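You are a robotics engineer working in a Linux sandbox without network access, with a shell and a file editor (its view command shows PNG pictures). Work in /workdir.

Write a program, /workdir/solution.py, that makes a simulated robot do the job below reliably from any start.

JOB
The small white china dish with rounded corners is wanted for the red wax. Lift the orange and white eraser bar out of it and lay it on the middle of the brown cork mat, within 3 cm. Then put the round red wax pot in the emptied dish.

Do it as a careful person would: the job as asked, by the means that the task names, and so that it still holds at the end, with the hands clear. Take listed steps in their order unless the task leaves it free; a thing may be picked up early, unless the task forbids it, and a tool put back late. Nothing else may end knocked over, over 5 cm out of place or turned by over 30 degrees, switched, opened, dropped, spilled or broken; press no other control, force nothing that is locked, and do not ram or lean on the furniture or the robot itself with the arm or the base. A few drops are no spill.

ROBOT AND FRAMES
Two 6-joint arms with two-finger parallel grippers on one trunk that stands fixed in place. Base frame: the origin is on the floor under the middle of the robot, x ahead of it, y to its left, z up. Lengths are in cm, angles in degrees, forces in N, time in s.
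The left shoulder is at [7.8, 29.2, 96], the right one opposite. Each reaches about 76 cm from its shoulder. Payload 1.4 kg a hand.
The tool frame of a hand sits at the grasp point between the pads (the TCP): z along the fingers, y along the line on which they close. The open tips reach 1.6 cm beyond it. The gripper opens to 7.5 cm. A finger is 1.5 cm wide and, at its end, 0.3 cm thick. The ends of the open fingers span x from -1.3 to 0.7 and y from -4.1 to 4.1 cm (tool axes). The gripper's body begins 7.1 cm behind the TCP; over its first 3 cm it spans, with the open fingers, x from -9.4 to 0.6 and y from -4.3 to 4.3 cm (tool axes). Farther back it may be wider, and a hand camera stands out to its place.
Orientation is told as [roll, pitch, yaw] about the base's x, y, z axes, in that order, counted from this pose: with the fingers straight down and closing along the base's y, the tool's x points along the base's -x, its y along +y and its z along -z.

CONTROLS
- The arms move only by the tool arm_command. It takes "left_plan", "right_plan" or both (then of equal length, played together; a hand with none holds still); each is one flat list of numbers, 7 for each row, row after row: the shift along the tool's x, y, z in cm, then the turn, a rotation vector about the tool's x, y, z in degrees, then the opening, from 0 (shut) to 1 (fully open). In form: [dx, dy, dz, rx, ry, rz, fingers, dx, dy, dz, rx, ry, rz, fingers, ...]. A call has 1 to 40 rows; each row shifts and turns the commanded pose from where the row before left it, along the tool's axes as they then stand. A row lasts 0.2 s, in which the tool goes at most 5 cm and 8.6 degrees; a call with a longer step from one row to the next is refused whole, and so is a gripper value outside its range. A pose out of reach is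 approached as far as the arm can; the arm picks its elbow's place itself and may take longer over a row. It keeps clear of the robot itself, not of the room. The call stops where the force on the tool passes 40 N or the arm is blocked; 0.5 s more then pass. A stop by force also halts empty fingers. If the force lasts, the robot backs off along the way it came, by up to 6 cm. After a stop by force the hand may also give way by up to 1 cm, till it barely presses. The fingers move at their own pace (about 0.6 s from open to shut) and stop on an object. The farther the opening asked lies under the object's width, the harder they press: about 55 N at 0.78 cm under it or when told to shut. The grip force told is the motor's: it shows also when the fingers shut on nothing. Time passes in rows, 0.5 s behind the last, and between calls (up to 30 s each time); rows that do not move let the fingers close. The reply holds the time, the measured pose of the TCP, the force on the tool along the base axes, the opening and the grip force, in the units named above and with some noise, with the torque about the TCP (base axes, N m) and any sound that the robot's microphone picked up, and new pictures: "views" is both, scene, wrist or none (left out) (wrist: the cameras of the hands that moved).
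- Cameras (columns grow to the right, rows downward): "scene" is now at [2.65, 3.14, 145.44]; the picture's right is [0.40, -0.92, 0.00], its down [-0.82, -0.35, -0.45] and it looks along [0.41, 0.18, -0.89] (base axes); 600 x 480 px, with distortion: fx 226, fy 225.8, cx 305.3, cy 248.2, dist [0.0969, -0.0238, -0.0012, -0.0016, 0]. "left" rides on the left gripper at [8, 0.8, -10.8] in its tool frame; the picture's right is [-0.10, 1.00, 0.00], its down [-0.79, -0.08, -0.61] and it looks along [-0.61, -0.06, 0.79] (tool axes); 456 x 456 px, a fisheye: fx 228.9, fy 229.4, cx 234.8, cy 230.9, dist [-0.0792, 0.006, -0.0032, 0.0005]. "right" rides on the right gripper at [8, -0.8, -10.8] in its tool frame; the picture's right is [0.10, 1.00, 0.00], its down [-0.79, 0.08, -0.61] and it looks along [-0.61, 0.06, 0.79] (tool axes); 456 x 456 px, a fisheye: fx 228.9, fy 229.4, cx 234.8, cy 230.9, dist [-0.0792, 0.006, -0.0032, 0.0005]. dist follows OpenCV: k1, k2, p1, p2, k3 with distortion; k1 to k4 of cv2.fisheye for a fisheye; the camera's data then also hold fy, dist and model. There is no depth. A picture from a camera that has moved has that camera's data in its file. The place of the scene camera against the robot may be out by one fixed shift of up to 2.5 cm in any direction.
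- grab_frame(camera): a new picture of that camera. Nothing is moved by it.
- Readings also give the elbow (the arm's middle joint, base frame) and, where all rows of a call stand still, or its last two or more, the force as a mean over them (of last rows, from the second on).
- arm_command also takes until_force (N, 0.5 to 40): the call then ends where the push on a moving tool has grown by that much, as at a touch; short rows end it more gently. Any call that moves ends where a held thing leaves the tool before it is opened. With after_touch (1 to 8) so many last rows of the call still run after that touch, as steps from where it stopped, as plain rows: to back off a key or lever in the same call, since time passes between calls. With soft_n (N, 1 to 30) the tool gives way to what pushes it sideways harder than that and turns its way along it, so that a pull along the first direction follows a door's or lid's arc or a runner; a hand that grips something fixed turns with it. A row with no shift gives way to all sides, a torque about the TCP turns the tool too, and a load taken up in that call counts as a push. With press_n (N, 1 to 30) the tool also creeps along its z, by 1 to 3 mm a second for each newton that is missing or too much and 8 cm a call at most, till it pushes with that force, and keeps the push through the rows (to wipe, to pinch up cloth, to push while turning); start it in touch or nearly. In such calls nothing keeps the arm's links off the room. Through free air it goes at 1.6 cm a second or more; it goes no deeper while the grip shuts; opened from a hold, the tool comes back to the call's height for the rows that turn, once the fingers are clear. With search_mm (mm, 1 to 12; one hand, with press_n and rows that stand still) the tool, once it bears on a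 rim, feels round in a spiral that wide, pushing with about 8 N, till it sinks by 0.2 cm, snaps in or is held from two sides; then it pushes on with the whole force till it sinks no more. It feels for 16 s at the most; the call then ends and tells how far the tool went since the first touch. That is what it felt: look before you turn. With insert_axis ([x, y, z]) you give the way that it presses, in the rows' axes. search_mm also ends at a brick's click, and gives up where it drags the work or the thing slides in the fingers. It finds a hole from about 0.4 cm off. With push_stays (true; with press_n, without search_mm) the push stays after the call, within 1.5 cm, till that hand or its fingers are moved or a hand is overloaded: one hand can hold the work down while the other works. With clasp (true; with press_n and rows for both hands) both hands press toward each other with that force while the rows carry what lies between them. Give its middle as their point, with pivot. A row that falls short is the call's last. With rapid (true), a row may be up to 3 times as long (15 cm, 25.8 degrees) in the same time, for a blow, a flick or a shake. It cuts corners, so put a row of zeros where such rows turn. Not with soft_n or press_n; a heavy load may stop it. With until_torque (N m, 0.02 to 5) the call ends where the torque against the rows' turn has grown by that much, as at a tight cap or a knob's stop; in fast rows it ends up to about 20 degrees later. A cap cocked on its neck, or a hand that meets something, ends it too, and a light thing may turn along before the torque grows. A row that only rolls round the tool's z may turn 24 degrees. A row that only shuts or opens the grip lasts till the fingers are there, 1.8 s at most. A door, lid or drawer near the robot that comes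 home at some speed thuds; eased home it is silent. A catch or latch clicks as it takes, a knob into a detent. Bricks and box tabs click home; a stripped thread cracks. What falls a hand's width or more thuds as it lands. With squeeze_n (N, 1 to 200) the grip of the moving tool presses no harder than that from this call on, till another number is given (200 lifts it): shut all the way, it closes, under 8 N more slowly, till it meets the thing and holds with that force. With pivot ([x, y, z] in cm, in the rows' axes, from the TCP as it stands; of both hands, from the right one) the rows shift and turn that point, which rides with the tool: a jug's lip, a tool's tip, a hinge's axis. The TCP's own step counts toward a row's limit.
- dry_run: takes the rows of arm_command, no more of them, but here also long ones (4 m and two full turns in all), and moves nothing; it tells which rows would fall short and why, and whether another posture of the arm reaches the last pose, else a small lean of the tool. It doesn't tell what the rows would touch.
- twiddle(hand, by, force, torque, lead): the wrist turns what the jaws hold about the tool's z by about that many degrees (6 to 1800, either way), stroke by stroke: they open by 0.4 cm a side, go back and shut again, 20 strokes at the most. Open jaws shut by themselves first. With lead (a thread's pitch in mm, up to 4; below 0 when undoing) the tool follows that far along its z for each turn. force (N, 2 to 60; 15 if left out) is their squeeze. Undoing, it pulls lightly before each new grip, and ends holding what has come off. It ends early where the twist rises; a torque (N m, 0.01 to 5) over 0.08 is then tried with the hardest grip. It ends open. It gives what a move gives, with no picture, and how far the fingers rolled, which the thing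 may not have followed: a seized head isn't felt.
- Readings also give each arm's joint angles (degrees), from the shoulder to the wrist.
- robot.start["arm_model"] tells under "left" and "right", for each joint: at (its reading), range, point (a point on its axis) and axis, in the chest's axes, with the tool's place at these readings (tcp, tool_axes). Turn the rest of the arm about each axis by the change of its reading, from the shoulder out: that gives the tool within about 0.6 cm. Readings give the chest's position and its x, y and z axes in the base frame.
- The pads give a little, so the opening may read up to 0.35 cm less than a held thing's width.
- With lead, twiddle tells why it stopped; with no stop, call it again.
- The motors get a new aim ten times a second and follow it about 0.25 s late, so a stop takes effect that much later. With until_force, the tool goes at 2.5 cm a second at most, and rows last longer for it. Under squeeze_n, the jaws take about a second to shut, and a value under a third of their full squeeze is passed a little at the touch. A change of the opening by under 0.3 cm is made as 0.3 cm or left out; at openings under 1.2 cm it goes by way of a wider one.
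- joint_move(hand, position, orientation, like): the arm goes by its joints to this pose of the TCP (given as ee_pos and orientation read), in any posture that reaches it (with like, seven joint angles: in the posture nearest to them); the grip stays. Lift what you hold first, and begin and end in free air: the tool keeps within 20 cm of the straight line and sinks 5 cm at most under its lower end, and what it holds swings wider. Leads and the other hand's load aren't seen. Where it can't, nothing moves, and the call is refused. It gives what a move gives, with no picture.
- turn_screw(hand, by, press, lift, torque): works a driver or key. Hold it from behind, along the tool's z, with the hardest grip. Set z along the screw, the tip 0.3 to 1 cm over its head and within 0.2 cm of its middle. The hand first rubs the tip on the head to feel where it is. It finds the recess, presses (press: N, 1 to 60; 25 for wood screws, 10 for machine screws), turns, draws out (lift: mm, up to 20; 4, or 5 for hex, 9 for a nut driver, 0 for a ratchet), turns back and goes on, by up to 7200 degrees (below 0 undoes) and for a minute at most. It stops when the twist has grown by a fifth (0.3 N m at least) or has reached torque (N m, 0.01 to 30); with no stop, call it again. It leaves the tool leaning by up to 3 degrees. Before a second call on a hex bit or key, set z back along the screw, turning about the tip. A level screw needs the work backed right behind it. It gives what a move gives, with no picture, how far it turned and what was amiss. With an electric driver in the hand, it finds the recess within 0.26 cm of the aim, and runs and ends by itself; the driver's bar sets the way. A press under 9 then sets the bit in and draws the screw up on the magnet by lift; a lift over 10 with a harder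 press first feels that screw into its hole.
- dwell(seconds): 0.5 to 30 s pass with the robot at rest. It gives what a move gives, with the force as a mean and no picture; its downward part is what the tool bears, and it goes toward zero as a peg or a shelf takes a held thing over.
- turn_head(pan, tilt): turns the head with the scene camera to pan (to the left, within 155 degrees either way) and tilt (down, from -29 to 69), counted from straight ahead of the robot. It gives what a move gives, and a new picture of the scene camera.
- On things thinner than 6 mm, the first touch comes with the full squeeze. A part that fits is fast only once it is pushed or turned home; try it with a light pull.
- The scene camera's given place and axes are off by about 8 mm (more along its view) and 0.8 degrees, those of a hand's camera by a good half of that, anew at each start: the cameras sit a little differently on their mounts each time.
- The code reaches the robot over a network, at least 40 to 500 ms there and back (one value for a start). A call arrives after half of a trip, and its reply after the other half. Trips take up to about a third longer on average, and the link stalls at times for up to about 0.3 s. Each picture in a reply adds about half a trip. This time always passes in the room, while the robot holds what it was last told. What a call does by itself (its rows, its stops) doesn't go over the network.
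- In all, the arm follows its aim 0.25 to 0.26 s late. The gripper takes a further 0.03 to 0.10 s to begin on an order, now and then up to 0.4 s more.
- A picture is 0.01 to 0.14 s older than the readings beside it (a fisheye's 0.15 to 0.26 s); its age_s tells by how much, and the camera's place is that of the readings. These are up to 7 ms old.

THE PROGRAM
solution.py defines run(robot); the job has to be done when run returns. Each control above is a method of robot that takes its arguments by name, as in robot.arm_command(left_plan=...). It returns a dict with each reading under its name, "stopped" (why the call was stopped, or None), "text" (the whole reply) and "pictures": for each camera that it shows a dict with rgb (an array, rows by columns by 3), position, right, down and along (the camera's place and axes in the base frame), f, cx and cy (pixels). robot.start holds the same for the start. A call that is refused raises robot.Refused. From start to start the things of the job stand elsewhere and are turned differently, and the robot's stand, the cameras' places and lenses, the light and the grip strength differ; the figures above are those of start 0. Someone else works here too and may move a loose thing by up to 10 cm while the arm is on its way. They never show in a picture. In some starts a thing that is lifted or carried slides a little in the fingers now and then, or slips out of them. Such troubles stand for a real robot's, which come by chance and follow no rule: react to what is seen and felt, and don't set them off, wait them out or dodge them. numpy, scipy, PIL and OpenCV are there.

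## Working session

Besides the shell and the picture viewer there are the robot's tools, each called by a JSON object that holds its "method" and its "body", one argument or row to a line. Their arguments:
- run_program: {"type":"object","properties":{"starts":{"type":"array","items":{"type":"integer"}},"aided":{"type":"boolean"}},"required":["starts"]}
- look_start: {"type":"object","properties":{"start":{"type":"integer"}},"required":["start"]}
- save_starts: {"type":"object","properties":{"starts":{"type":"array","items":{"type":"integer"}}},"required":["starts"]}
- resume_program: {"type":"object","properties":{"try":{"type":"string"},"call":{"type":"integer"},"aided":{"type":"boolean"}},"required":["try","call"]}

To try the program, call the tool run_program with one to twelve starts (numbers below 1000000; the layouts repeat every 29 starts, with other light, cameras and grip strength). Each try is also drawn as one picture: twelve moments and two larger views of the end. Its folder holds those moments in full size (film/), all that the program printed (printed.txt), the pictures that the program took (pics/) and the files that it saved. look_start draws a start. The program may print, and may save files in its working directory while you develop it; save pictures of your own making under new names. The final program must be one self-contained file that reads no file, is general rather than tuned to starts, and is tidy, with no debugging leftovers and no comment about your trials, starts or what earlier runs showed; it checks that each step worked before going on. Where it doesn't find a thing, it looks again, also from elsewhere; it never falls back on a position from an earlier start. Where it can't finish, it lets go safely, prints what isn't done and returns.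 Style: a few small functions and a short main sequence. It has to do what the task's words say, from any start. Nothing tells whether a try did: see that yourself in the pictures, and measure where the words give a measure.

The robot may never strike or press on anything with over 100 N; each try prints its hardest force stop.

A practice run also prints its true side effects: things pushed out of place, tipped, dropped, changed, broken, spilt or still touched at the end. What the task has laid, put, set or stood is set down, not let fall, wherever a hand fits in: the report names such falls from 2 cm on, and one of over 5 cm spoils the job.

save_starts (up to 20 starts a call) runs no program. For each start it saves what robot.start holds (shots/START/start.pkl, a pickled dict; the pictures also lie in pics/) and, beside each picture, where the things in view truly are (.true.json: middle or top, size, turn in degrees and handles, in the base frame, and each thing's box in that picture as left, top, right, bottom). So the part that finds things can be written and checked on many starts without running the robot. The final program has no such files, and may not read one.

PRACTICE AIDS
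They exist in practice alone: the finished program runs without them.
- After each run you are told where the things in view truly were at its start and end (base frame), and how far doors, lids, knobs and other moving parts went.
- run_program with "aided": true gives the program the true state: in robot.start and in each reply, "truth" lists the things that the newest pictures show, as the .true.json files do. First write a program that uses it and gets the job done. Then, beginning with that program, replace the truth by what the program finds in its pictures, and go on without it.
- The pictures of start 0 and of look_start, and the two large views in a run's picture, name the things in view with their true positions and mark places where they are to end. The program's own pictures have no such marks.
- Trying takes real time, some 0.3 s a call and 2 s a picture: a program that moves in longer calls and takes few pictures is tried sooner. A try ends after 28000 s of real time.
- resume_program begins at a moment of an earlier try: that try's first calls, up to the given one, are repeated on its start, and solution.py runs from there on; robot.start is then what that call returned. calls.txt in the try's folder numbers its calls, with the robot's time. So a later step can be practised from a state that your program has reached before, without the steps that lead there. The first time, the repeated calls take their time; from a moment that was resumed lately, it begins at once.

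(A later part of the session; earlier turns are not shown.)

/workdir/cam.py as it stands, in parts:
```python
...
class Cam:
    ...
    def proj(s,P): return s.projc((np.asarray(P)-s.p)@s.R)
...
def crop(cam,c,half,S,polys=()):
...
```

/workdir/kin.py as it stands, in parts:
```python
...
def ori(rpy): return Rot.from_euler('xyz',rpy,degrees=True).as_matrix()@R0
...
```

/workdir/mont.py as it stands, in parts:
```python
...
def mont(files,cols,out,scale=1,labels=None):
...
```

{"method": "run_program", "body": {
  "starts": [1,2,3,5,7,8,10,11],
  "aided": true
}}

```text
start 1: the program ran to its end; ended at 49 s after 35 calls; force stops 0; side effects: none; picture: runs/005_start1/film.png
truly, at the start (base frame, cm): eraser middle [52.0, -1.8, 77.0], turned -45.0 degrees; cork piercing mat top [47.7, 15.2, 76.6], turned -47.0 degrees; sealed wax pot middle [56.5, -12.8, 76.9], turned -58.0 degrees; paint palette top [52.0, -1.8, 76.4], turned -45.0 degrees; cork piercing mat middle [47.7, 15.2, 76.3], turned -45.0 degrees; china paint palette middle [52.0, -1.8, 77.0], turned -45.0 degrees; box front flap middle [68.4, 11.1, 78.4], turned to 12.0 degrees (shut 90.0, open 0.0)
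truly, at the end (base frame, cm): eraser middle [52.0, -1.8, 77.0], turned -45.0 degrees; cork piercing mat top [47.7, 15.2, 76.6], turned -47.0 degrees; sealed wax pot middle [56.5, -12.8, 76.9], turned -58.0 degrees; paint palette top [52.0, -1.8, 76.4], turned -45.0 degrees; cork piercing mat middle [47.7, 15.2, 76.3], turned -45.0 degrees; china paint palette middle [52.0, -1.8, 77.0], turned -45.0 degrees; box front flap middle [68.4, 11.1, 78.4], turned to 12.0 degrees (shut 90.0, open 0.0); box bottom flap middle [72.9, 15.3, 76.7], turned to 6.7 degrees (shut 90.0, open 0.0); box cover middle [77.5, 19.6, 76.5], turned -47.0 degrees
truly, parts that move: box front flap turns from 90 (shut) to 0 (open) degrees: 12 at the start, 12 to 12 on the way, 12 at the end; box bottom flap turns from 90 (shut) to 0 (open) degrees: 6.7 at the start, 6.7 to 6.7 on the way, 6.7 at the end; box top flap turns from 90 (shut) to 0 (open) degrees: 22 at the start, 22 to 22 on the way, 22 at the end; flowered closing flap turns from 90 (shut) to 0 (open) degrees: 57 at the start, 57 to 57 on the way, 57 at the end
] err [ 0.34 -0.16  0.88] ang [-0.4 -0.4 -0.2] F [-0.8, 1.6, 1.4] w 3.81 None
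up left t 19.9 cmd [52.  -1.8 90. ] err [-0.09  0.06 -0.01] ang [ 0.1  0.3 -0.3] F [-0.6, 0.3, 0.7] w 7.51 None
park left t 23.6 cmd [28. 36. 98.] err [ 0.27  0.08 -0.02] ang [-0.3 -0.4 -0. ] F [3.4, -0.5, 2.6] w 7.51 None
mat right t 28.1 cmd [40.24  7.12 85.  ] err [0.08 0.01 0.57] ang [ 0.7  0.  -0.4] F [1.6, 0.7, 0.8] w 7.51 None
matR1.0 right t 28.8 cmd [40.24  7.12 85.  ] err [0.08 0.   0.54] ang [ 0.7  0.  -0.5] F [-3.0, -3.1, -0.6] w 7.51 None
mat right t 29.9 cmd [40.24  7.12 85.  ] err [ 0.09 -0.01  0.54] ang [ 0.7  0.  -0.3] F [-0.8, -0.7, -0.4] w 3.81 None
matR0.5 right t 30.6 cmd [40.24  7.12 85.  ] err [ 0.09 -0.01  0.54] ang [ 0.7  0.  -0.3] F [-0.8, -2.0, 0.2] w 3.81 None
pot right t 33.1 cmd [ 56.5 -12.8  87. ] err [ 0.1  -0.05  0.42] ang [ 0.2 -0.6  0.1] F [-12.8, -4.0, -0.7] w 7.51 None
pot87 right t 33.9 cmd [ 56.5 -12.8  87. ] err [ 0.11 -0.08  0.44] ang [ 0.2 -0.6  0.1] F [-8.2, -2.1, -1.1] w 7.51 None
pot right t 34.9 cmd [ 56.5 -12.8  83. ] err [0.24 0.13 0.78] ang [ 0.2 -0.7  0.1] F [5.7, 1.9, 1.0] w 7.51 None
pot83 right t 35.7 cmd [ 56.5 -12.8  83. ] err [0.24 0.09 0.73] ang [ 0.2 -0.6  0.1] F [0.9, 0.2, 1.3] w 7.51 None
pot right t 36.5 cmd [ 56.5 -12.8  80.5] err [0.21 0.06 0.86] ang [ 0.2 -0.5  0.1] F [0.7, 1.6, 1.5] w 7.51 None
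pot80 right t 37.3 cmd [ 56.5 -12.8  80.5] err [0.22 0.02 0.68] ang [ 0.2 -0.6  0.1] F [1.1, -0.1, 0.7] w 7.51 None
up right t 38.3 cmd [ 56.5 -12.8  86. ] err [-0.22 -0.19 -1.31] ang [-0.4  1.1  0.1] F [-6.4, -2.0, -2.0] w 4.49 None
dish right t 39.7 cmd [52.  -1.8 85. ] err [ 0.02 -0.02  0.77] ang [ 0.6 -0.9 -0.6] F [-8.1, -4.8, -0.7] w 4.49 None
dishR85 right t 40.5 cmd [52.  -1.8 85. ] err [-0.01  0.03  0.78] ang [ 0.6 -0.9 -0.5] F [-6.9, -4.9, -0.7] w 4.49 None
dish right t 41.5 cmd [52.  -1.8 81.5] err [ 0.01 -0.01  0.83] ang [ 0.4 -0.6 -0.5] F [2.2, 1.3, 2.5] w 4.49 None
dishR82 right t 42.3 cmd [52.  -1.8 81.5] err [ 0.   -0.02  0.79] ang [ 0.3 -0.6 -0.5] F [-2.3, -2.1, 0.6] w 4.49 None
up right t 43.5 cmd [52.  -1.8 90. ] err [0.27 0.14 0.67] ang [ 0.6 -1.  -0.3] F [-9.2, -5.8, -2.5] w 4.49 None
side right t 45.4 cmd [36. -8. 93.] err [0.04 0.21 0.18] ang [-0.5  0.3 -0.3] F [5.5, 3.6, 1.9] w 7.51 None
side left t 48.1 cmd [38.  8. 90.] err [-0.15 -0.09  0.3 ] ang [-0.8 -0.1 -0.2] F [-7.2, 5.1, -1.1] w 0.0 None
side right t 48.9 cmd [36. -8. 93.] err [0.01 0.21 0.12] ang [-0.5  0.4 -0.3] F [3.3, 1.8, 0.3] w 7.51 None

start 2: the program ran to its end; ended at 50 s after 35 calls; force stops 0; side effects: none; picture: runs/005_start2/film.png
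truly, at the start (base frame, cm): eraser middle [44.9, -1.8, 77.0], turned -45.0 degrees; cork piercing mat top [40.7, 15.2, 76.6], turned -47.0 degrees; sealed wax pot middle [58.3, -15.8, 76.9], turned -74.0 degrees; paint palette top [44.9, -1.8, 76.4], turned -45.0 degrees; cork piercing mat middle [40.7, 15.2, 76.3], turned -45.0 degrees; china paint palette middle [44.9, -1.8, 77.0], turned -45.0 degrees; box front flap middle [61.4, 11.1, 78.4], turned to 12.0 degrees (shut 90.0, open 0.0); box bottom flap middle [65.8, 15.3, 76.7], turned to 6.7 degrees (shut 90.0, open 0.0); paper scrap middle [56.4, 43.9, 76.1], its own corners [[55.3, 43.7, 76.3], [56.4, 42.9, 76.1], [57.4, 44.1, 76.2], [56.3, 45.0, 76.1]], 100% lying open; spray bottle cap middle [62.1, 44.8, 86.6], turned 105.0 degrees; spray button middle [62.1, 44.8, 86.8], slid to -0.0 (shut 0.0, open 0.6); box cover middle [70.4, 19.6, 76.5], turned -47.0 degrees; small spray bottle middle [62.1, 44.8, 81.0], turned 105.0 degrees; wet wipe pack middle [54.4, 51.4, 77.0]; cutting mat middle [74.2, 17.7, 76.1], turned -45.0 degrees; box top flap middle [74.9, 23.9, 77.1], turned to 22.0 degrees (shut 90.0, open 0.0)
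truly, at the end (base frame, cm): eraser middle [44.9, -1.8, 77.0], turned -45.0 degrees; cork piercing mat top [40.7, 15.2, 76.6], turned -47.0 degrees; sealed wax pot middle [58.3, -15.8, 76.9], turned -74.0 degrees; paint palette top [44.9, -1.8, 76.4], turned -45.0 degrees; cork piercing mat middle [40.7, 15.2, 76.3], turned -45.0 degrees; china paint palette middle [44.9, -1.8, 77.0], turned -45.0 degrees; box front flap middle [61.4, 11.1, 78.4], turned to 12.0 degrees (shut 90.0, open 0.0); box bottom flap middle [65.8, 15.3, 76.7], turned to 6.7 degrees (shut 90.0, open 0.0); box cover middle [70.4, 19.6, 76.5], turned -47.0 degrees; cutting mat middle [74.2, 17.7, 76.1], turned -45.0 degrees; desk pad middle [75.5, 17.7, 76.3], turned -46.0 degrees; box top flap middle [74.9, 23.9, 77.1], turned to 22.0 degrees (shut 90.0, open 0.0); flowered closing flap middle [76.3, 25.2, 79.0], turned to 57.0 degrees (shut 90.0, open 0.0)
truly, parts that move: box front flap turns from 90 (shut) to 0 (open) degrees: 12 at the start, 12 to 12 on the way, 12 at the end; box bottom flap turns from 90 (shut) to 0 (open) degrees: 6.7 at the start, 6.7 to 6.7 on the way, 6.7 at the end; spray button slides from 0 (shut) to 6 (open) mm: -0 at the start, -0 to -0 on the way, -0 at the end; box top flap turns from 90 (shut) to 0 (open) degrees: 22 at the start, 22 to 22 on the way, 22 at the end; flowered closing flap turns from 90 (shut) to 0 (open) degrees: 57 at the start, 57 to 57 on the way, 57 at the end
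] err [ 0.11 -0.1   0.55] ang [-0.7 -0.1 -0.2] F [3.6, -2.0, 1.3] w 3.8 None
up left t 19.3 cmd [44.9 -1.8 90. ] err [-0.02  0.08  0.66] ang [-0.7 -0.7 -0.2] F [-1.5, 0.4, 0.4] w 7.49 None
park left t 22.9 cmd [28. 36. 98.] err [ 0.14 -0.05 -0.04] ang [-0.1 -0.2  0.1] F [0.7, -1.4, -0.7] w 7.49 None
mat right t 27.0 cmd [34.    6.47 85.  ] err [-0.01 -0.18  0.33] ang [ 0.2  0.1 -0.4] F [-6.3, -7.2, -0.8] w 7.49 None
matR1.0 right t 27.8 cmd [34.    6.47 85.  ] err [ 0.01 -0.1   0.33] ang [ 0.2 -0.  -0.3] F [-2.3, -3.7, 1.0] w 7.49 None
mat right t 28.9 cmd [34.    6.47 85.  ] err [ 0.06 -0.02  0.34] ang [ 0.4 -0.2 -0.3] F [-0.4, -0.7, 0.4] w 3.8 None
matR0.5 right t 29.7 cmd [34.    6.47 85.  ] err [ 0.05 -0.02  0.33] ang [ 0.4 -0.2 -0.3] F [1.2, -0.2, 0.7] w 3.8 None
pot right t 32.9 cmd [ 58.3 -15.8  87. ] err [0.3  0.05 0.55] ang [ 0.  -0.5  0.6] F [2.6, 0.6, 1.4] w 7.49 None
pot87 right t 33.7 cmd [ 58.3 -15.8  87. ] err [0.34 0.08 0.53] ang [ 0.1 -0.6  0.6] F [-1.2, 0.5, 1.0] w 7.49 None
pot right t 34.8 cmd [ 58.3 -15.8  83. ] err [ 0.14  0.03 -0.08] ang [-0.1  0.2  0.5] F [2.7, 0.8, 0.8] w 7.49 None
pot83 right t 35.6 cmd [ 58.3 -15.8  83. ] err [ 0.12  0.08 -0.08] ang [-0.1  0.2  0.5] F [4.9, 0.9, 2.0] w 7.49 None
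pot right t 36.5 cmd [ 58.3 -15.8  80.5] err [0.37 0.27 0.75] ang [ 0.1 -0.9  0.5] F [7.4, 1.9, 0.6] w 7.49 None
pot80 right t 37.2 cmd [ 58.3 -15.8  80.5] err [0.33 0.18 0.67] ang [ 0.1 -0.7  0.5] F [0.9, 0.6, 0.5] w 7.49 None
up right t 38.3 cmd [ 58.3 -15.8  86. ] err [-0.15  0.15 -0.82] ang [-0.2  0.8  0.4] F [-5.4, -1.5, -1.2] w 4.49 None
dish right t 40.3 cmd [44.9 -1.8 85. ] err [-0.19 -0.21 -0.61] ang [-0.6  0.8 -0.5] F [-4.1, -2.3, -1.6] w 4.49 None
dishR85 right t 41.1 cmd [44.9 -1.8 85. ] err [-0.19 -0.19 -0.59] ang [-0.6  0.7 -0.5] F [1.7, 0.4, -0.9] w 4.49 None
dish right t 42.1 cmd [44.9 -1.8 81.5] err [0.22 0.13 0.68] ang [ 0.4 -0.6 -0.3] F [-3.3, -3.1, 2.8] w 4.49 None
dishR82 right t 43.0 cmd [44.9 -1.8 81.5] err [0.24 0.09 0.67] ang [ 0.4 -0.6 -0.4] F [0.1, -0.6, 1.8] w 4.49 None
up right t 44.2 cmd [44.9 -1.8 90. ] err [-0.22 -0.36 -0.78] ang [-0.7  0.7 -0.4] F [-3.2, -2.7, -2.1] w 4.49 None
side right t 46.0 cmd [36. -8. 93.] err [-0.06  0.13 -0.2 ] ang [-0.4  0.4 -0.2] F [6.2, 2.7, 1.3] w 7.49 None
side left t 48.8 cmd [38.  8. 90.] err [-0.22  0.02  0.15] ang [-0.7 -0.3 -0.1] F [-6.1, 5.1, -1.2] w 0.0 None
side right t 49.6 cmd [36. -8. 93.] err [-0.08  0.1  -0.24] ang [-0.4  0.5 -0.3] F [2.2, 2.3, -0.1] w 7.49 None

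start 3: the program ran to its end; ended at 51 s after 35 calls; force stops 0; side effects: none; picture: runs/005_start3/film.png
truly, at the start (base frame, cm): eraser middle [48.4, 1.8, 77.0], turned -45.0 degrees; cork piercing mat top [44.2, 18.8, 76.6], turned -47.0 degrees; sealed wax pot middle [66.8, -15.8, 76.9], turned 51.0 degrees; paint palette top [48.4, 1.8, 76.4], turned -45.0 degrees; cork piercing mat middle [44.2, 18.8, 76.3], turned -45.0 degrees; china paint palette middle [48.4, 1.8, 77.0], turned -45.0 degrees
truly, at the end (base frame, cm): eraser middle [48.4, 1.8, 77.0], turned -45.0 degrees; cork piercing mat top [44.2, 18.8, 76.6], turned -47.0 degrees; sealed wax pot middle [66.8, -15.8, 76.9], turned 51.0 degrees; paint palette top [48.4, 1.8, 76.4], turned -45.0 degrees; china paint palette middle [48.4, 1.8, 77.0], turned -45.0 degrees; cork piercing mat middle [44.2, 18.8, 76.3], turned -45.0 degrees; box front flap middle [64.9, 14.7, 78.4], turned to 12.0 degrees (shut 90.0, open 0.0); box bottom flap middle [69.3, 18.9, 76.7], turned to 6.7 degrees (shut 90.0, open 0.0); box cover middle [73.9, 23.2, 76.5], turned -47.0 degrees; cutting mat middle [77.8, 21.2, 76.1], turned -45.0 degrees
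truly, parts that move: box front flap turns from 90 (shut) to 0 (open) degrees: 12 at the start, 12 to 12 on the way, 12 at the end; box bottom flap turns from 90 (shut) to 0 (open) degrees: 6.7 at the start, 6.7 to 6.7 on the way, 6.7 at the end; box top flap turns from 90 (shut) to 0 (open) degrees: 22 at the start, 22 to 22 on the way, 22 at the end; flowered closing flap turns from 90 (shut) to 0 (open) degrees: 57 at the start, 57 to 57 on the way, 57 at the end; tool case flap turns from 0 (shut) to 170 (open) degrees: -0 at the start, -0 to -0 on the way, -0 at the end
. ] err [ 0.05 -0.04  0.71] ang [-0.6 -0.5 -0.1] F [1.8, -0.4, 0.8] w 3.81 None
up left t 20.2 cmd [48.4  1.8 90. ] err [-0.42  0.31 -0.48] ang [ 0.4  1.3 -0.2] F [-0.2, 0.5, 0.3] w 7.51 None
park left t 23.6 cmd [28. 36. 98.] err [ 0.25 -0.12 -0.1 ] ang [-0.2 -0.3  0.3] F [4.3, 0.1, 2.0] w 7.51 None
mat right t 28.1 cmd [37.42 10.14 85.  ] err [ 0.03 -0.18  0.46] ang [ 0.5  0.  -0.5] F [-0.3, -1.5, 0.2] w 7.51 None
matR1.0 right t 28.9 cmd [37.42 10.14 85.  ] err [ 0.03 -0.19  0.44] ang [ 0.5  0.  -0.5] F [-3.4, -4.2, 0.1] w 7.51 None
mat right t 29.9 cmd [37.42 10.14 85.  ] err [ 0.03 -0.18  0.44] ang [ 0.5  0.  -0.4] F [-2.0, -5.1, -0.7] w 3.81 None
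matR0.5 right t 30.7 cmd [37.42 10.14 85.  ] err [ 0.03 -0.18  0.44] ang [ 0.5  0.  -0.4] F [-2.5, -5.3, 0.9] w 3.81 None
pot right t 34.2 cmd [ 66.8 -15.8  87. ] err [-0.04  0.26  0.56] ang [-0.1 -0.6  0.3] F [-16.2, -2.9, -1.0] w 7.51 None
pot87 right t 35.0 cmd [ 66.8 -15.8  87. ] err [0.   0.23 0.57] ang [-0.1 -0.6  0.3] F [-8.6, -1.4, -0.7] w 7.51 None
pot right t 36.0 cmd [ 66.8 -15.8  83. ] err [0.03 0.28 0.91] ang [-0.1 -0.6  0.2] F [1.2, -0.1, 3.0] w 7.51 None
pot83 right t 36.9 cmd [ 66.8 -15.8  83. ] err [0.03 0.27 0.91] ang [-0.1 -0.6  0.2] F [1.0, -0.4, 1.9] w 7.51 None
pot right t 37.7 cmd [ 66.8 -15.8  80.5] err [0.1  0.23 0.85] ang [-0.1 -0.5  0.2] F [3.0, 0.4, 2.1] w 7.51 None
pot80 right t 38.5 cmd [ 66.8 -15.8  80.5] err [0.09 0.23 0.86] ang [-0.1 -0.5  0.2] F [1.5, 0.8, 1.8] w 7.51 None
up right t 39.5 cmd [ 66.8 -15.8  86. ] err [-0.38  0.09 -1.59] ang [-0.5  1.3  0.2] F [-0.2, 0.4, -2.8] w 4.49 None
dish right t 42.0 cmd [48.4  1.8 85. ] err [-0.12 -0.21 -0.71] ang [-0.3  0.8 -0.4] F [4.4, 1.5, 0.0] w 4.49 None
dishR85 right t 42.8 cmd [48.4  1.8 85. ] err [-0.14 -0.19 -0.7 ] ang [-0.3  0.8 -0.4] F [3.7, 2.3, -0.9] w 4.49 None
dish right t 43.8 cmd [48.4  1.8 81.5] err [0.3  0.06 0.82] ang [ 0.8 -0.7 -0.4] F [0.7, 0.0, 3.6] w 4.49 None
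dishR82 right t 44.6 cmd [48.4  1.8 81.5] err [0.28 0.08 0.82] ang [ 0.8 -0.7 -0.3] F [0.3, 1.0, 1.9] w 4.49 None
up right t 45.9 cmd [48.4  1.8 90. ] err [ 0.05 -0.19 -0.81] ang [-0.3  0.7 -0.3] F [3.5, 2.2, -1.9] w 4.49 None
side right t 47.7 cmd [36. -8. 93.] err [ 0.22  0.29 -0.03] ang [-0.2 -0.3 -0.3] F [3.7, 2.7, 0.3] w 7.51 None
side left t 50.5 cmd [38.  8. 90.] err [-0.28 -0.11  0.08] ang [-0.5 -0.1 -0.2] F [-6.5, 5.1, -1.6] w 0.0 None
side right t 51.3 cmd [36. -8. 93.] err [ 0.21  0.28 -0.05] ang [-0.3 -0.2 -0.3] F [3.0, 1.9, -0.1] w 7.51 None

start 5: the program ran to its end; ended at 61 s after 35 calls; force stops 0; side effects: none; picture: runs/005_start5/film.png
truly, at the start (base frame, cm): eraser middle [52.0, -8.8, 77.0], turned -45.0 degrees; cork piercing mat top [47.7, 8.1, 76.6], turned -47.0 degrees; sealed wax pot middle [52.0, -19.7, 76.9], turned 103.0 degrees; paint palette top [52.0, -8.8, 76.4], turned -45.0 degrees; cork piercing mat middle [47.7, 8.1, 76.3], turned -45.0 degrees; china paint palette middle [52.0, -8.8, 77.0], turned -45.0 degrees; box front flap middle [68.4, 4.0, 78.4], turned to 12.0 degrees (shut 90.0, open 0.0); box bottom flap middle [72.9, 8.2, 76.7], turned to 6.7 degrees (shut 90.0, open 0.0); gift card blank middle [42.5, 50.0, 76.0], turned -41.0 degrees; spray bottle cap middle [69.1, 37.7, 86.6], turned 105.0 degrees; small spray bottle middle [69.1, 37.7, 81.0], turned 105.0 degrees; wet wipe pack middle [61.5, 44.3, 77.0]; box cover middle [77.5, 12.6, 76.5], turned -47.0 degrees; gift card blank middle [37.4, 54.5, 76.0], turned -44.0 degrees
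truly, at the end (base frame, cm): eraser middle [52.0, -8.8, 77.0], turned -45.0 degrees; cork piercing mat top [47.7, 8.1, 76.6], turned -47.0 degrees; sealed wax pot middle [52.0, -19.7, 76.9], turned 103.0 degrees; paint palette top [52.0, -8.8, 76.4], turned -45.0 degrees; cork piercing mat middle [47.7, 8.1, 76.3], turned -45.0 degrees; china paint palette middle [52.0, -8.8, 77.0], turned -45.0 degrees; box front flap middle [68.4, 4.0, 78.4], turned to 12.0 degrees (shut 90.0, open 0.0); box bottom flap middle [72.9, 8.2, 76.7], turned to 6.7 degrees (shut 90.0, open 0.0); box cover middle [77.5, 12.6, 76.5], turned -47.0 degrees; small spray bottle middle [69.1, 37.7, 81.0], turned 105.0 degrees; gift card blank middle [42.5, 50.0, 76.0], turned -41.0 degrees
truly, parts that move: box front flap turns from 90 (shut) to 0 (open) degrees: 12 at the start, 12 to 12 on the way, 12 at the end; box bottom flap turns from 90 (shut) to 0 (open) degrees: 6.7 at the start, 6.7 to 6.7 on the way, 6.7 at the end; greeting card front turns from 0 (shut) to 180 (open) degrees: 32 at the start, 32 to 32 on the way, 32 at the end; box top flap turns from 90 (shut) to 0 (open) degrees: 22 at the start, 22 to 22 on the way, 22 at the end; flowered closing flap turns from 90 (shut) to 0 (open) degrees: 57 at the start, 57 to 57 on the way, 57 at the end
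-8.8 81. ] err [ 0.15 -0.07  0.88] ang [-0.6 -0.4 -0.1] F [-0.3, 0.0, 1.8] w 3.79 None
up left t 25.3 cmd [52.  -8.8 90. ] err [-0.08  0.17 -0.67] ang [ 0.1  0.6 -0.1] F [0.4, 0.7, -2.1] w 7.5 None
park left t 29.7 cmd [28. 36. 98.] err [ 0.13 -0.21 -0.16] ang [-0.3  0.   0. ] F [3.4, -0.1, -0.4] w 7.5 None
mat right t 33.8 cmd [39.58  0.68 85.  ] err [-0.16 -0.11  0.33] ang [ 0.3  0.3 -0.4] F [-2.1, -1.2, 0.5] w 7.5 None
matR1.0 right t 34.9 cmd [39.58  0.68 85.  ] err [-0.16 -0.1   0.33] ang [ 0.2  0.2 -0.4] F [-2.9, -2.8, 0.2] w 7.5 None
mat right t 36.5 cmd [39.58  0.68 85.  ] err [-0.12 -0.07  0.3 ] ang [ 0.1  0.3 -0.2] F [-3.3, -3.4, 0.2] w 3.79 None
matR0.5 right t 37.6 cmd [39.58  0.68 85.  ] err [-0.11 -0.06  0.3 ] ang [ 0.1  0.3 -0.2] F [-3.4, -3.5, -0.3] w 3.79 None
pot right t 40.2 cmd [ 52.  -19.7  87. ] err [0.02 0.09 0.52] ang [ 0.1 -0.2  0.2] F [-11.2, -2.2, -1.8] w 7.5 None
pot87 right t 41.3 cmd [ 52.  -19.7  87. ] err [0.04 0.06 0.54] ang [ 0.1 -0.2  0.1] F [-6.2, -1.6, 0.0] w 7.5 None
pot right t 42.7 cmd [ 52.  -19.7  83. ] err [0.29 0.11 0.82] ang [ 0.2 -0.5  0.1] F [0.0, -0.6, 2.5] w 7.5 None
pot83 right t 43.7 cmd [ 52.  -19.7  83. ] err [0.29 0.11 0.82] ang [ 0.2 -0.5  0.1] F [0.1, -0.4, 1.1] w 7.5 None
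pot right t 45.0 cmd [ 52.  -19.7  80.5] err [0.36 0.19 0.71] ang [ 0.2 -0.4  0.2] F [-1.2, -0.3, 1.7] w 7.5 None
pot80 right t 46.0 cmd [ 52.  -19.7  80.5] err [0.35 0.2  0.71] ang [ 0.2 -0.3  0.2] F [0.1, -0.5, 1.0] w 7.5 None
up right t 47.5 cmd [ 52.  -19.7  86. ] err [-0.27 -0.02 -1.02] ang [-0.2  1.4  0.1] F [-1.2, 0.4, -1.7] w 4.5 None
dish right t 49.4 cmd [52.  -8.8 85. ] err [ 0.2  -0.1   0.48] ang [-0.2 -0.5 -0.6] F [-12.6, -4.6, -1.3] w 4.5 None
dishR85 right t 50.4 cmd [52.  -8.8 85. ] err [ 0.2  -0.07  0.5 ] ang [-0.1 -0.6 -0.6] F [-5.6, -2.7, -0.4] w 4.5 None
dish right t 51.8 cmd [52.  -8.8 81.5] err [0.36 0.04 1.  ] ang [-0.1 -0.8 -0.5] F [-6.4, -4.1, 1.4] w 4.5 None
dishR82 right t 52.8 cmd [52.  -8.8 81.5] err [0.32 0.02 0.83] ang [-0.1 -0.6 -0.5] F [-3.4, -1.5, 0.5] w 4.5 None
up right t 54.6 cmd [52.  -8.8 90. ] err [ 0.23 -0.05  0.62] ang [-0.1 -0.8 -0.5] F [-4.9, -3.5, 0.3] w 4.5 None
side right t 56.6 cmd [36. -8. 93.] err [ 0.34  0.07 -0.12] ang [-0.4  0.2 -0.6] F [5.4, 1.5, 0.5] w 7.5 None
side left t 59.7 cmd [38.  8. 90.] err [-0.14  0.03  0.21] ang [-0.7  0.  -0.1] F [-6.7, 4.6, -1.4] w 0.0 None
side right t 60.7 cmd [36. -8. 93.] err [ 0.3   0.08 -0.14] ang [-0.5  0.2 -0.6] F [4.6, 0.8, 1.3] w 7.5 None

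start 7: the program ran to its end; ended at 52 s after 35 calls; force stops 0; side effects: none; picture: runs/005_start7/film.png
truly, at the start (base frame, cm): eraser middle [52.0, -8.8, 77.0], turned -45.0 degrees; cork piercing mat top [47.7, 8.1, 76.6], turned -47.0 degrees; sealed wax pot middle [60.7, -1.5, 76.9], turned -125.0 degrees; paint palette top [52.0, -8.8, 76.4], turned -45.0 degrees; china paint palette middle [52.0, -8.8, 77.0], turned -45.0 degrees; cork piercing mat middle [47.7, 8.1, 76.3], turned -45.0 degrees; box front flap middle [68.4, 4.0, 78.4], turned to 12.0 degrees (shut 90.0, open 0.0)
truly, at the end (base frame, cm): eraser middle [52.0, -8.8, 77.0], turned -45.0 degrees; cork piercing mat top [47.7, 8.1, 76.6], turned -47.0 degrees; sealed wax pot middle [60.7, -1.5, 76.9], turned -125.0 degrees; paint palette top [52.0, -8.8, 76.4], turned -45.0 degrees; cork piercing mat middle [47.7, 8.1, 76.3], turned -45.0 degrees; china paint palette middle [52.0, -8.8, 77.0], turned -45.0 degrees; box front flap middle [68.4, 4.0, 78.4], turned to 12.0 degrees (shut 90.0, open 0.0); box bottom flap middle [72.9, 8.2, 76.7], turned to 6.7 degrees (shut 90.0, open 0.0); box cover middle [77.5, 12.6, 76.5], turned -47.0 degrees
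truly, parts that move: box front flap turns from 90 (shut) to 0 (open) degrees: 12 at the start, 12 to 12 on the way, 12 at the end; greeting card front turns from 0 (shut) to 180 (open) degrees: 32 at the start, 32 to 32 on the way, 32 at the end; spray button slides from 0 (shut) to 6 (open) mm: -0 at the start, -0 to -0 on the way, -0 at the end; box bottom flap turns from 90 (shut) to 0 (open) degrees: 6.7 at the start, 6.7 to 6.7 on the way, 6.7 at the end; box top flap turns from 90 (shut) to 0 (open) degrees: 22 at the start, 22 to 22 on the way, 22 at the end; flowered closing flap turns from 90 (shut) to 0 (open) degrees: 57 at the start, 57 to 57 on the way, 57 at the end
left t 20.4 cmd [52.  -8.8 81. ] err [ 0.21 -0.06  0.8 ] ang [-0.5 -0.3 -0.4] F [-0.6, 0.1, 0.1] w 3.8 None
up left t 21.8 cmd [52.  -8.8 90. ] err [-0.15  0.29 -1.28] ang [ 1.   1.6 -0.3] F [8.0, -4.8, 1.2] w 7.5 None
park left t 26.0 cmd [28. 36. 98.] err [ 0.08 -0.06 -0.28] ang [-0.5  0.4  0.2] F [-1.0, 0.0, -1.5] w 7.5 None
mat right t 29.9 cmd [39.58  0.68 85.  ] err [-0.18 -0.2   0.14] ang [ 0.2  0.3 -0.5] F [-7.0, -6.7, 0.5] w 7.5 None
matR1.0 right t 30.7 cmd [39.58  0.68 85.  ] err [-0.18 -0.19  0.16] ang [ 0.2  0.3 -0.5] F [-4.5, -4.0, 0.9] w 7.5 None
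mat right t 31.9 cmd [39.58  0.68 85.  ] err [-0.21 -0.15  0.17] ang [ 0.1  0.1 -0.3] F [-2.1, -2.6, 0.8] w 3.8 None
matR0.5 right t 32.7 cmd [39.58  0.68 85.  ] err [-0.21 -0.15  0.17] ang [ 0.1  0.1 -0.3] F [-3.0, -2.4, 0.9] w 3.8 None
pot right t 35.0 cmd [60.7 -1.5 87. ] err [-0.06  0.11  0.53] ang [ 0.1 -0.4  0.2] F [-13.2, -7.4, -1.9] w 7.5 None
pot87 right t 35.9 cmd [60.7 -1.5 87. ] err [-0.04  0.1   0.56] ang [ 0.1 -0.5  0.2] F [-8.2, -4.8, -1.0] w 7.5 None
pot right t 37.0 cmd [60.7 -1.5 83. ] err [0.04 0.13 0.98] ang [ 0.1 -0.5  0.1] F [0.5, 0.8, 2.9] w 7.5 None
pot83 right t 37.9 cmd [60.7 -1.5 83. ] err [0.04 0.12 0.97] ang [ 0.1 -0.5  0.1] F [0.8, 1.3, 1.7] w 7.5 None
pot right t 38.8 cmd [60.7 -1.5 80.5] err [0.06 0.09 0.87] ang [ 0.1 -0.4  0.1] F [-3.8, -1.3, 1.9] w 7.5 None
pot80 right t 39.6 cmd [60.7 -1.5 80.5] err [0.05 0.09 0.88] ang [ 0.1 -0.4  0.1] F [-0.5, 1.0, 1.7] w 7.5 None
up right t 40.8 cmd [60.7 -1.5 86. ] err [-0.42 -0.2  -1.68] ang [-0.8  1.4  0.1] F [-0.9, 0.3, -3.1] w 4.49 None
dish right t 42.2 cmd [52.  -8.8 85. ] err [-0.06  0.07 -0.58] ang [-0.6  0.7 -0.5] F [7.8, 3.3, -1.0] w 4.49 None
dishR85 right t 43.1 cmd [52.  -8.8 85. ] err [-0.08  0.06 -0.61] ang [-0.5  0.8 -0.6] F [5.2, 3.2, -1.6] w 4.49 None
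dish right t 44.2 cmd [52.  -8.8 81.5] err [0.21 0.19 0.62] ang [ 0.  -0.6 -0.2] F [0.1, 0.6, 2.7] w 4.49 None
dishR82 right t 45.1 cmd [52.  -8.8 81.5] err [0.18 0.16 0.58] ang [ 0.  -0.6 -0.3] F [-0.5, 0.1, 2.1] w 4.49 None
up right t 46.4 cmd [52.  -8.8 90. ] err [-0.18 -0.02 -0.85] ang [-0.5  0.8 -0.3] F [0.5, 0.3, -3.3] w 4.49 None
side right t 48.2 cmd [36. -8. 93.] err [ 0.39 -0.04 -0.14] ang [-0.3  0.  -0.9] F [5.6, 1.3, 1.3] w 7.5 None
side left t 51.1 cmd [38.  8. 90.] err [-0.15  0.01  0.2 ] ang [-0.6  0.1 -0.3] F [-8.1, 5.6, -2.2] w 0.0 None
side right t 51.9 cmd [36. -8. 93.] err [ 0.36 -0.04 -0.16] ang [-0.4  0.1 -0.8] F [3.3, 1.8, -0.1] w 7.5 None

start 8: the program ran to its end; ended at 50 s after 35 calls; force stops 0; side effects: none; picture: runs/005_start8/film.png
truly, at the start (base frame, cm): eraser middle [52.0, -1.7, 77.0], turned -45.0 degrees; cork piercing mat top [47.7, 15.2, 76.6], turned -47.0 degrees; sealed wax pot middle [49.9, -9.0, 76.9], turned -44.0 degrees; paint palette top [52.0, -1.7, 76.4], turned -45.0 degrees; cork piercing mat middle [47.7, 15.2, 76.3], turned -45.0 degrees; china paint palette middle [52.0, -1.7, 77.0], turned -45.0 degrees; box front flap middle [68.4, 11.1, 78.4], turned to 12.0 degrees (shut 90.0, open 0.0)
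truly, at the end (base frame, cm): eraser middle [52.0, -1.7, 77.0], turned -45.0 degrees; cork piercing mat top [47.7, 15.2, 76.6], turned -47.0 degrees; sealed wax pot middle [45.1, -7.7, 76.9], turned -44.0 degrees; paint palette top [52.0, -1.7, 76.4], turned -45.0 degrees; cork piercing mat middle [47.7, 15.2, 76.3], turned -45.0 degrees; china paint palette middle [52.0, -1.7, 77.0], turned -45.0 degrees; box front flap middle [68.4, 11.1, 78.4], turned to 12.0 degrees (shut 90.0, open 0.0); box bottom flap middle [72.9, 15.3, 76.7], turned to 6.7 degrees (shut 90.0, open 0.0); box cover middle [77.5, 19.7, 76.5], turned -47.0 degrees
truly, parts that move: box front flap turns from 90 (shut) to 0 (open) degrees: 12 at the start, 12 to 12 on the way, 12 at the end; box bottom flap turns from 90 (shut) to 0 (open) degrees: 6.7 at the start, 6.7 to 6.7 on the way, 6.7 at the end; box top flap turns from 90 (shut) to 0 (open) degrees: 22 at the start, 22 to 22 on the way, 22 at the end; flowered closing flap turns from 90 (shut) to 0 (open) degrees: 57 at the start, 57 to 57 on the way, 57 at the end
3 cmd [52.  -1.7 81. ] err [0.16 0.14 0.85] ang [-0.6 -0.3 -0.2] F [0.5, 0.6, 1.5] w 3.81 None
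up left t 20.5 cmd [52.  -1.7 90. ] err [ 0.26 -0.05  0.92] ang [-1.1 -1.3 -0.4] F [-9.0, 6.2, -1.4] w 7.5 None
park left t 24.3 cmd [28. 36. 98.] err [ 0.31  0.01 -0.09] ang [-0.2 -0.4 -0.3] F [5.2, 0.0, 2.2] w 7.5 None
mat right t 28.5 cmd [40.24  7.12 85.  ] err [ 0.14 -0.08  0.5 ] ang [ 1.1 -0.5 -0.4] F [-7.1, -6.8, -0.7] w 7.5 None
matR1.0 right t 29.3 cmd [40.24  7.12 85.  ] err [ 0.08 -0.01  0.54] ang [ 1.  -0.4 -0.4] F [-5.0, -4.7, -0.5] w 7.5 None
mat right t 30.3 cmd [40.24  7.12 85.  ] err [ 0.07 -0.02  0.51] ang [ 0.6 -0.1 -0.4] F [-4.5, -4.7, -0.6] w 3.81 None
matR0.5 right t 31.1 cmd [40.24  7.12 85.  ] err [ 0.07 -0.02  0.51] ang [ 0.6 -0.1 -0.4] F [-3.5, -5.1, -1.4] w 3.81 None
pot right t 33.1 cmd [49.9 -9.  87. ] err [-0.29 -0.08 -0.62] ang [-0.3  0.7 -0.1] F [5.7, 3.3, -0.4] w 7.5 None
pot87 right t 33.9 cmd [49.9 -9.  87. ] err [-0.27 -0.13 -0.63] ang [-0.3  0.8 -0. ] F [1.7, 0.1, -1.1] w 7.5 None
pot right t 35.0 cmd [49.9 -9.  83. ] err [0.31 0.19 0.86] ang [ 0.6 -1.  -0. ] F [-0.2, -0.7, 2.2] w 7.5 None
pot83 right t 35.8 cmd [49.9 -9.  83. ] err [0.31 0.19 0.87] ang [ 0.6 -1.  -0. ] F [-0.1, 1.1, 0.8] w 7.5 None
pot right t 36.8 cmd [45.1 -7.7 80.5] err [ 0.07 -0.14 -0.3 ] ang [-0.   0.8  0. ] F [5.4, 2.4, -1.2] w 7.5 None
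pot80 right t 37.6 cmd [45.1 -7.7 80.5] err [ 0.05 -0.11 -0.32] ang [-0.   0.8  0.1] F [4.4, 2.0, -1.0] w 7.5 None
up right t 39.1 cmd [45.1 -7.7 86. ] err [-0.17 -0.29 -0.83] ang [-0.3  0.8  0.2] F [-0.1, 0.5, -1.9] w 4.5 None
dish right t 40.5 cmd [52.  -1.7 85. ] err [ 0.37 -0.35  0.5 ] ang [ 0.4 -0.9 -0.7] F [-9.7, -4.4, -0.4] w 4.5 None
dishR85 right t 41.3 cmd [52.  -1.7 85. ] err [ 0.35 -0.3   0.52] ang [ 0.4 -0.9 -0.6] F [-7.8, -5.4, -0.6] w 4.5 None
dish right t 42.3 cmd [52.  -1.7 81.5] err [ 0.28 -0.14  0.81] ang [ 0.3 -0.8 -0.5] F [1.8, 0.3, 1.7] w 4.5 None
dishR82 right t 43.1 cmd [52.  -1.7 81.5] err [ 0.27 -0.14  0.81] ang [ 0.3 -0.8 -0.5] F [1.2, 0.5, 1.3] w 4.5 None
up right t 44.4 cmd [52.  -1.7 90. ] err [ 0.42 -0.14  0.52] ang [ 0.5 -1.2 -0.6] F [-10.5, -6.7, -2.2] w 4.5 None
side right t 46.2 cmd [36. -8. 93.] err [ 0.07  0.06 -0.15] ang [-0.1  0.1 -0.3] F [5.0, 2.4, 1.7] w 7.5 None
side left t 49.0 cmd [38.  8. 90.] err [-0.01  0.17 -0.01] ang [-0.8 -0.1 -0.3] F [-5.9, 3.6, -1.5] w 0.0 None
side right t 49.7 cmd [36. -8. 93.] err [-0.05  0.   -0.23] ang [-0.1  0.3 -0.4] F [3.8, 2.3, 1.1] w 7.5 None

start 10: the program ran to its end; ended at 54 s after 35 calls; force stops 0; side effects: none; picture: runs/005_start10/film.png
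truly, at the start (base frame, cm): eraser middle [48.4, -12.4, 77.0], turned -45.0 degrees; cork piercing mat top [44.2, 4.6, 76.6], turned -47.0 degrees; sealed wax pot middle [58.8, -23.3, 76.9], turned -103.0 degrees; paint palette top [48.4, -12.4, 76.4], turned -45.0 degrees; china paint palette middle [48.4, -12.4, 77.0], turned -45.0 degrees; cork piercing mat middle [44.2, 4.6, 76.3], turned -45.0 degrees; box front flap middle [64.9, 0.5, 78.4], turned to 12.0 degrees (shut 90.0, open 0.0); box bottom flap middle [69.3, 4.7, 76.7], turned to 6.7 degrees (shut 90.0, open 0.0); spray bottle cap middle [65.6, 34.2, 86.6], turned 105.0 degrees; gift card blank middle [39.0, 46.5, 76.0], turned -41.0 degrees
truly, at the end (base frame, cm): eraser middle [48.4, -12.4, 77.0], turned -45.0 degrees; cork piercing mat top [44.2, 4.6, 76.6], turned -47.0 degrees; sealed wax pot middle [58.8, -23.3, 76.9], turned -103.0 degrees; paint palette top [48.4, -12.4, 76.4], turned -45.0 degrees; cork piercing mat middle [44.2, 4.6, 76.3], turned -45.0 degrees; china paint palette middle [48.4, -12.4, 77.0], turned -45.0 degrees; box front flap middle [64.9, 0.5, 78.4], turned to 12.0 degrees (shut 90.0, open 0.0); box bottom flap middle [69.3, 4.7, 76.7], turned to 6.7 degrees (shut 90.0, open 0.0); box cover middle [73.9, 9.0, 76.5], turned -47.0 degrees; small spray bottle middle [65.6, 34.2, 81.0], turned 105.0 degrees; wet wipe pack middle [58.0, 40.7, 77.0]; gift card blank middle [39.0, 46.5, 76.0], turned -41.0 degrees; cutting mat middle [77.8, 7.1, 76.1], turned -45.0 degrees; box top flap middle [78.5, 13.3, 77.1], turned to 22.0 degrees (shut 90.0, open 0.0); desk pad middle [79.1, 7.1, 76.3], turned -46.0 degrees; flowered closing flap middle [79.8, 14.6, 79.0],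 turned to 57.0 degrees (shut 90.0, open 0.0)
truly, parts that move: box front flap turns from 90 (shut) to 0 (open) degrees: 12 at the start, 12 to 12 on the way, 12 at the end; box bottom flap turns from 90 (shut) to 0 (open) degrees: 6.7 at the start, 6.7 to 6.7 on the way, 6.7 at the end; greeting card front turns from 0 (shut) to 180 (open) degrees: 32 at the start, 32 to 32 on the way, 32 at the end; box top flap turns from 90 (shut) to 0 (open) degrees: 22 at the start, 22 to 22 on the way, 22 at the end; flowered closing flap turns from 90 (shut) to 0 (open) degrees: 57 at the start, 57 to 57 on the way, 57 at the end
[0.2  0.12 0.82] ang [-0.5 -0.2 -0.1] F [0.3, -0.6, 1.4] w 3.8 None
up left t 21.9 cmd [ 48.4 -12.4  90. ] err [ 0.13  0.22 -0.75] ang [ 0.4  0.7 -0.2] F [1.1, 0.5, 0.2] w 7.5 None
park left t 26.2 cmd [28. 36. 98.] err [-0.15 -0.24 -0.28] ang [-0.5  0.9  0.1] F [1.4, 0.6, -2.6] w 7.5 None
mat right t 29.9 cmd [36.05 -2.78 85.  ] err [ 0.08 -0.47  0.03] ang [ 0.   0.5 -0.3] F [-4.0, -5.1, -0.6] w 7.5 None
matR1.0 right t 30.8 cmd [36.05 -2.78 85.  ] err [ 0.09 -0.47  0.03] ang [-0.1  0.5 -0.4] F [-3.1, -3.2, 0.4] w 7.5 None
mat right t 31.9 cmd [36.05 -2.78 85.  ] err [ 0.12 -0.44  0.05] ang [ 0.   0.4 -0.3] F [-2.2, -2.3, -0.9] w 3.8 None
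matR0.5 right t 32.8 cmd [36.05 -2.78 85.  ] err [ 0.12 -0.44  0.05] ang [ 0.   0.4 -0.3] F [-1.9, -2.0, 0.0] w 3.8 None
pot right t 35.8 cmd [ 58.8 -23.3  87. ] err [0.2  0.18 0.32] ang [ 0.2 -0.5  0.4] F [-14.5, -1.7, -1.7] w 7.5 None
pot87 right t 36.6 cmd [ 58.8 -23.3  87. ] err [0.21 0.14 0.34] ang [ 0.1 -0.5  0.4] F [-9.0, -0.8, -0.9] w 7.5 None
pot right t 37.8 cmd [ 58.8 -23.3  83. ] err [-0.23  0.13 -0.39] ang [-0.1  0.7  0.3] F [11.1, 1.4, 0.5] w 7.5 None
pot83 right t 38.7 cmd [ 58.8 -23.3  83. ] err [-0.25  0.13 -0.42] ang [-0.   0.8  0.3] F [6.5, 0.7, 1.1] w 7.5 None
pot right t 39.7 cmd [ 58.8 -23.3  80.5] err [0.2  0.15 0.78] ang [ 0.2 -0.6  0.3] F [-9.4, -1.0, 1.7] w 7.5 None
pot80 right t 40.6 cmd [ 58.8 -23.3  80.5] err [0.2  0.17 0.78] ang [ 0.2 -0.6  0.3] F [-2.5, 0.0, 1.2] w 7.5 None
up right t 41.7 cmd [ 58.8 -23.3  86. ] err [-0.08  0.06 -0.52] ang [0.  0.5 0.2] F [-11.0, -0.5, -2.8] w 4.5 None
dish right t 43.6 cmd [ 48.4 -12.4  85. ] err [ 0.19 -0.21 -0.5 ] ang [-0.5  0.8 -0.3] F [4.8, 1.2, -2.4] w 4.5 None
dishR85 right t 44.5 cmd [ 48.4 -12.4  85. ] err [ 0.18 -0.22 -0.53] ang [-0.4  0.8 -0.3] F [4.9, 2.4, -0.7] w 4.5 None
dish right t 45.7 cmd [ 48.4 -12.4  81.5] err [ 0.44 -0.1   0.88] ang [ 0.1 -0.8 -0.4] F [0.3, 0.6, 1.5] w 4.5 None
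dishR82 right t 46.6 cmd [ 48.4 -12.4  81.5] err [ 0.43 -0.11  0.88] ang [ 0.2 -0.7 -0.3] F [-0.3, 0.9, 1.4] w 4.5 None
up right t 47.9 cmd [ 48.4 -12.4  90. ] err [-0.38 -0.52 -0.92] ang [-0.6  0.8 -0.2] F [-0.7, -1.0, -2.8] w 4.5 None
side right t 49.8 cmd [36. -8. 93.] err [ 0.14 -0.27 -0.2 ] ang [-0.5  0.5 -0.6] F [4.0, 0.8, 2.0] w 7.5 None
side left t 52.7 cmd [38.  8. 90.] err [-0.42 -0.09  0.21] ang [-0.5  0.  -0.4] F [-7.3, 4.8, -2.4] w 0.0 None
side right t 53.6 cmd [36. -8. 93.] err [ 0.11 -0.25 -0.21] ang [-0.5  0.5 -0.6] F [4.7, 0.8, 0.7] w 7.5 None

start 11: the program ran to its end; ended at 54 s after 35 calls; force stops 0; side effects: none; picture: runs/005_start11/film.png
truly, at the start (base frame, cm): eraser middle [44.9, -8.8, 77.0], turned -45.0 degrees; cork piercing mat top [40.7, 8.1, 76.6], turned -47.0 degrees; sealed wax pot middle [59.4, -26.7, 76.9], turned 163.0 degrees; paint palette top [44.9, -8.8, 76.4], turned -45.0 degrees; cork piercing mat middle [40.7, 8.1, 76.3], turned -45.0 degrees; china paint palette middle [44.9, -8.8, 77.0], turned -45.0 degrees; box front flap middle [61.4, 4.0, 78.4], turned to 12.0 degrees (shut 90.0, open 0.0)
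truly, at the end (base frame, cm): eraser middle [44.9, -8.8, 77.0], turned -45.0 degrees; cork piercing mat top [40.7, 8.1, 76.6], turned -47.0 degrees; sealed wax pot middle [56.9, -33.7, 76.9], turned 161.0 degrees; paint palette top [44.9, -8.8, 76.4], turned -45.0 degrees; cork piercing mat middle [40.7, 8.1, 76.3], turned -45.0 degrees; china paint palette middle [44.9, -8.8, 77.0], turned -45.0 degrees; box front flap middle [61.4, 4.0, 78.4], turned to 12.0 degrees (shut 90.0, open 0.0); box bottom flap middle [65.8, 8.2, 76.7], turned to 6.7 degrees (shut 90.0, open 0.0); box cover middle [70.4, 12.6, 76.5], turned -47.0 degrees; paper scrap middle [56.4, 36.8, 76.1], its own corners [[55.3, 36.6, 76.3], [56.4, 35.8, 76.1], [57.4, 37.1, 76.2], [56.3, 37.9, 76.1]], 100% lying open; cutting mat middle [74.2, 10.6, 76.1], turned -45.0 degrees; small spray bottle middle [62.1, 37.7, 81.0], turned 105.0 degrees; desk pad middle [75.5, 10.7, 76.3], turned -46.0 degrees; box top flap middle [74.9, 16.8, 77.1], turned to 22.0 degrees (shut 90.0, open 0.0); flowered closing flap middle [76.3, 18.1, 79.0], turned to 57.0 degrees (shut 90.0, open 0.0); wet wipe pack middle [54.4, 44.3, 77.0]
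truly, parts that move: box front flap turns from 90 (shut) to 0 (open) degrees: 12 at the start, 12 to 12 on the way, 12 at the end; spray button slides from 0 (shut) to 6 (open) mm: -0 at the start, -0 to -0 on the way, -0 at the end; greeting card front turns from 0 (shut) to 180 (open) degrees: 32 at the start, 32 to 32 on the way, 32 at the end; box bottom flap turns from 90 (shut) to 0 (open) degrees: 6.7 at the start, 6.7 to 6.7 on the way, 6.7 at the end; box top flap turns from 90 (shut) to 0 (open) degrees: 22 at the start, 22 to 22 on the way, 22 at the end; flowered closing flap turns from 90 (shut) to 0 (open) degrees: 57 at the start, 57 to 57 on the way, 57 at the end
6 -0.2 -0.1] F [0.0, 0.9, 1.2] w 3.8 None
up left t 21.6 cmd [44.9 -8.8 90. ] err [ 0.13 -0.09  0.64] ang [-0.6 -0.5 -0.1] F [-3.4, 4.9, -2.3] w 7.5 None
park left t 25.6 cmd [28. 36. 98.] err [-0.07 -0.1  -0.27] ang [-0.6  0.7  0.1] F [1.5, -0.3, -1.8] w 7.5 None
mat right t 29.3 cmd [ 3.329e+01 -3.000e-02  8.500e+01] err [-0.08 -0.16  0.15] ang [ 0.1  0.3 -0.5] F [-4.4, -6.3, -0.5] w 7.5 None
matR1.0 right t 30.2 cmd [ 3.329e+01 -3.000e-02  8.500e+01] err [-0.01 -0.11  0.19] ang [ 0.2  0.2 -0.5] F [-2.2, -4.0, 0.2] w 7.5 None
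mat right t 31.6 cmd [ 3.329e+01 -3.000e-02  8.500e+01] err [0.04 0.02 0.2 ] ang [ 0.3 -0.1 -0.4] F [-2.0, -1.7, 0.4] w 3.8 None
matR0.5 right t 32.5 cmd [ 3.329e+01 -3.000e-02  8.500e+01] err [0.04 0.02 0.2 ] ang [ 0.3 -0.1 -0.4] F [-1.2, -3.4, -0.1] w 3.8 None
pot right t 35.9 cmd [ 59.4 -26.7  87. ] err [0.03 0.28 0.54] ang [ 0.1 -1.   0.5] F [-13.9, -0.9, -2.6] w 7.5 None
pot87 right t 36.8 cmd [ 59.4 -26.7  87. ] err [0.04 0.25 0.56] ang [ 0.1 -1.   0.5] F [-8.8, -0.4, -2.1] w 7.5 None
pot right t 38.0 cmd [ 59.4 -26.7  83. ] err [0.1  0.23 0.65] ang [ 0.  -0.7  0.5] F [4.6, 1.3, 0.5] w 7.5 None
pot83 right t 38.9 cmd [ 59.4 -26.7  83. ] err [0.08 0.23 0.63] ang [ 0.  -0.7  0.5] F [1.5, -0.3, 0.9] w 7.5 None
pot right t 39.8 cmd [ 59.4 -26.7  80.5] err [0.29 0.24 0.98] ang [ 0.1 -1.1  0.5] F [-2.1, 0.1, 1.3] w 7.5 None
pot80 right t 40.7 cmd [ 59.4 -26.7  80.5] err [0.29 0.24 0.99] ang [ 0.1 -1.1  0.5] F [-0.6, -0.4, 1.6] w 7.5 None
up right t 41.9 cmd [ 59.4 -26.7  86. ] err [0.06 0.19 0.23] ang [ 0.  -0.4  0.4] F [-10.8, 0.1, -1.8] w 4.5 None
dish right t 44.2 cmd [44.9 -8.8 85. ] err [-0.05 -0.13 -0.34] ang [-0.4  0.6 -0.6] F [8.7, 4.2, -1.4] w 4.5 None
dishR85 right t 45.1 cmd [44.9 -8.8 85. ] err [-0.03 -0.12 -0.33] ang [-0.4  0.5 -0.6] F [4.6, 2.2, -0.3] w 4.5 None
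dish right t 46.3 cmd [44.9 -8.8 81.5] err [0.32 0.11 0.73] ang [ 0.4 -1.  -0.5] F [1.1, 0.3, 2.7] w 4.5 None
dishR82 right t 47.2 cmd [44.9 -8.8 81.5] err [0.32 0.11 0.73] ang [ 0.4 -1.  -0.5] F [-0.3, -0.3, 2.1] w 4.5 None
up right t 48.5 cmd [44.9 -8.8 90. ] err [-0.19 -0.21 -0.71] ang [-0.4  0.7 -0.4] F [-1.2, 0.1, -2.4] w 4.5 None
side right t 50.4 cmd [36. -8. 93.] err [ 0.14  0.06 -0.2 ] ang [-0.8  0.3 -0.3] F [4.7, 1.3, 1.4] w 7.5 None
side left t 53.3 cmd [38.  8. 90.] err [-0.09 -0.17  0.22] ang [-0.6  0.  -0.4] F [-5.1, 3.8, -0.3] w 0.0 None
side right t 54.2 cmd [36. -8. 93.] err [ 0.11  0.06 -0.22] ang [-0.8  0.3 -0.4] F [4.4, 0.8, 0.3] w 7.5 None
```

```bash
cd /workdir; cat > a2.py <<'E'
from cam import *;from mont import *;import pickle
from kin import ori
ims=[];lab=[]
for s in [1,2,3,5,7,8,10,11]:
    LOG=pickle.load(open(f'runs/005_start{s}/log.pkl','rb'))
    for l in LOG:
        if l['tag'] in('dishL81','dishR82','pot80','pot87','scene','matR0.5'):
            h=l.get('hand','scene');r=l['reply'];c=Cam(r['pictures'][h])
            if h=='scene': ims.append(crop(c,c.proj([52,-8,76]),75,2))
            else: ims.append(crop(c,(230,160),75,2))
            lab.append(str(s)+l['tag'])
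mont(ims[:24],6,'v/m1.png',1,lab[:24]);mont(ims[24:],6,'v/m2.png',1,lab[24:])
ims=[]
for s in [1,5,7]:
    l=pickle.load(open(f'runs/005_start{s}/log.pkl','rb'))[-1];r=l['reply'];c=Cam(r['pictures']['right'])
    p=np.array(r['left_ee_pos']);R=ori(r['left_orientation'])
    g=np.array([[x,0,z] for x in range(-4,5) for z in range(-6,3)])@R.T+p
    c.rgb=(255*(c.rgb/255.)**0.6).astype(np.uint8)
    ims.append(crop(c,c.proj(p+[0,0,4]),100,3,[(c.proj(g),(0,255,0),1),(c.proj([p]),(0,0,255),1)]))
mont(ims,3,'v/m3.png')
E
python3 a2.py
```

```text
(no output)
```

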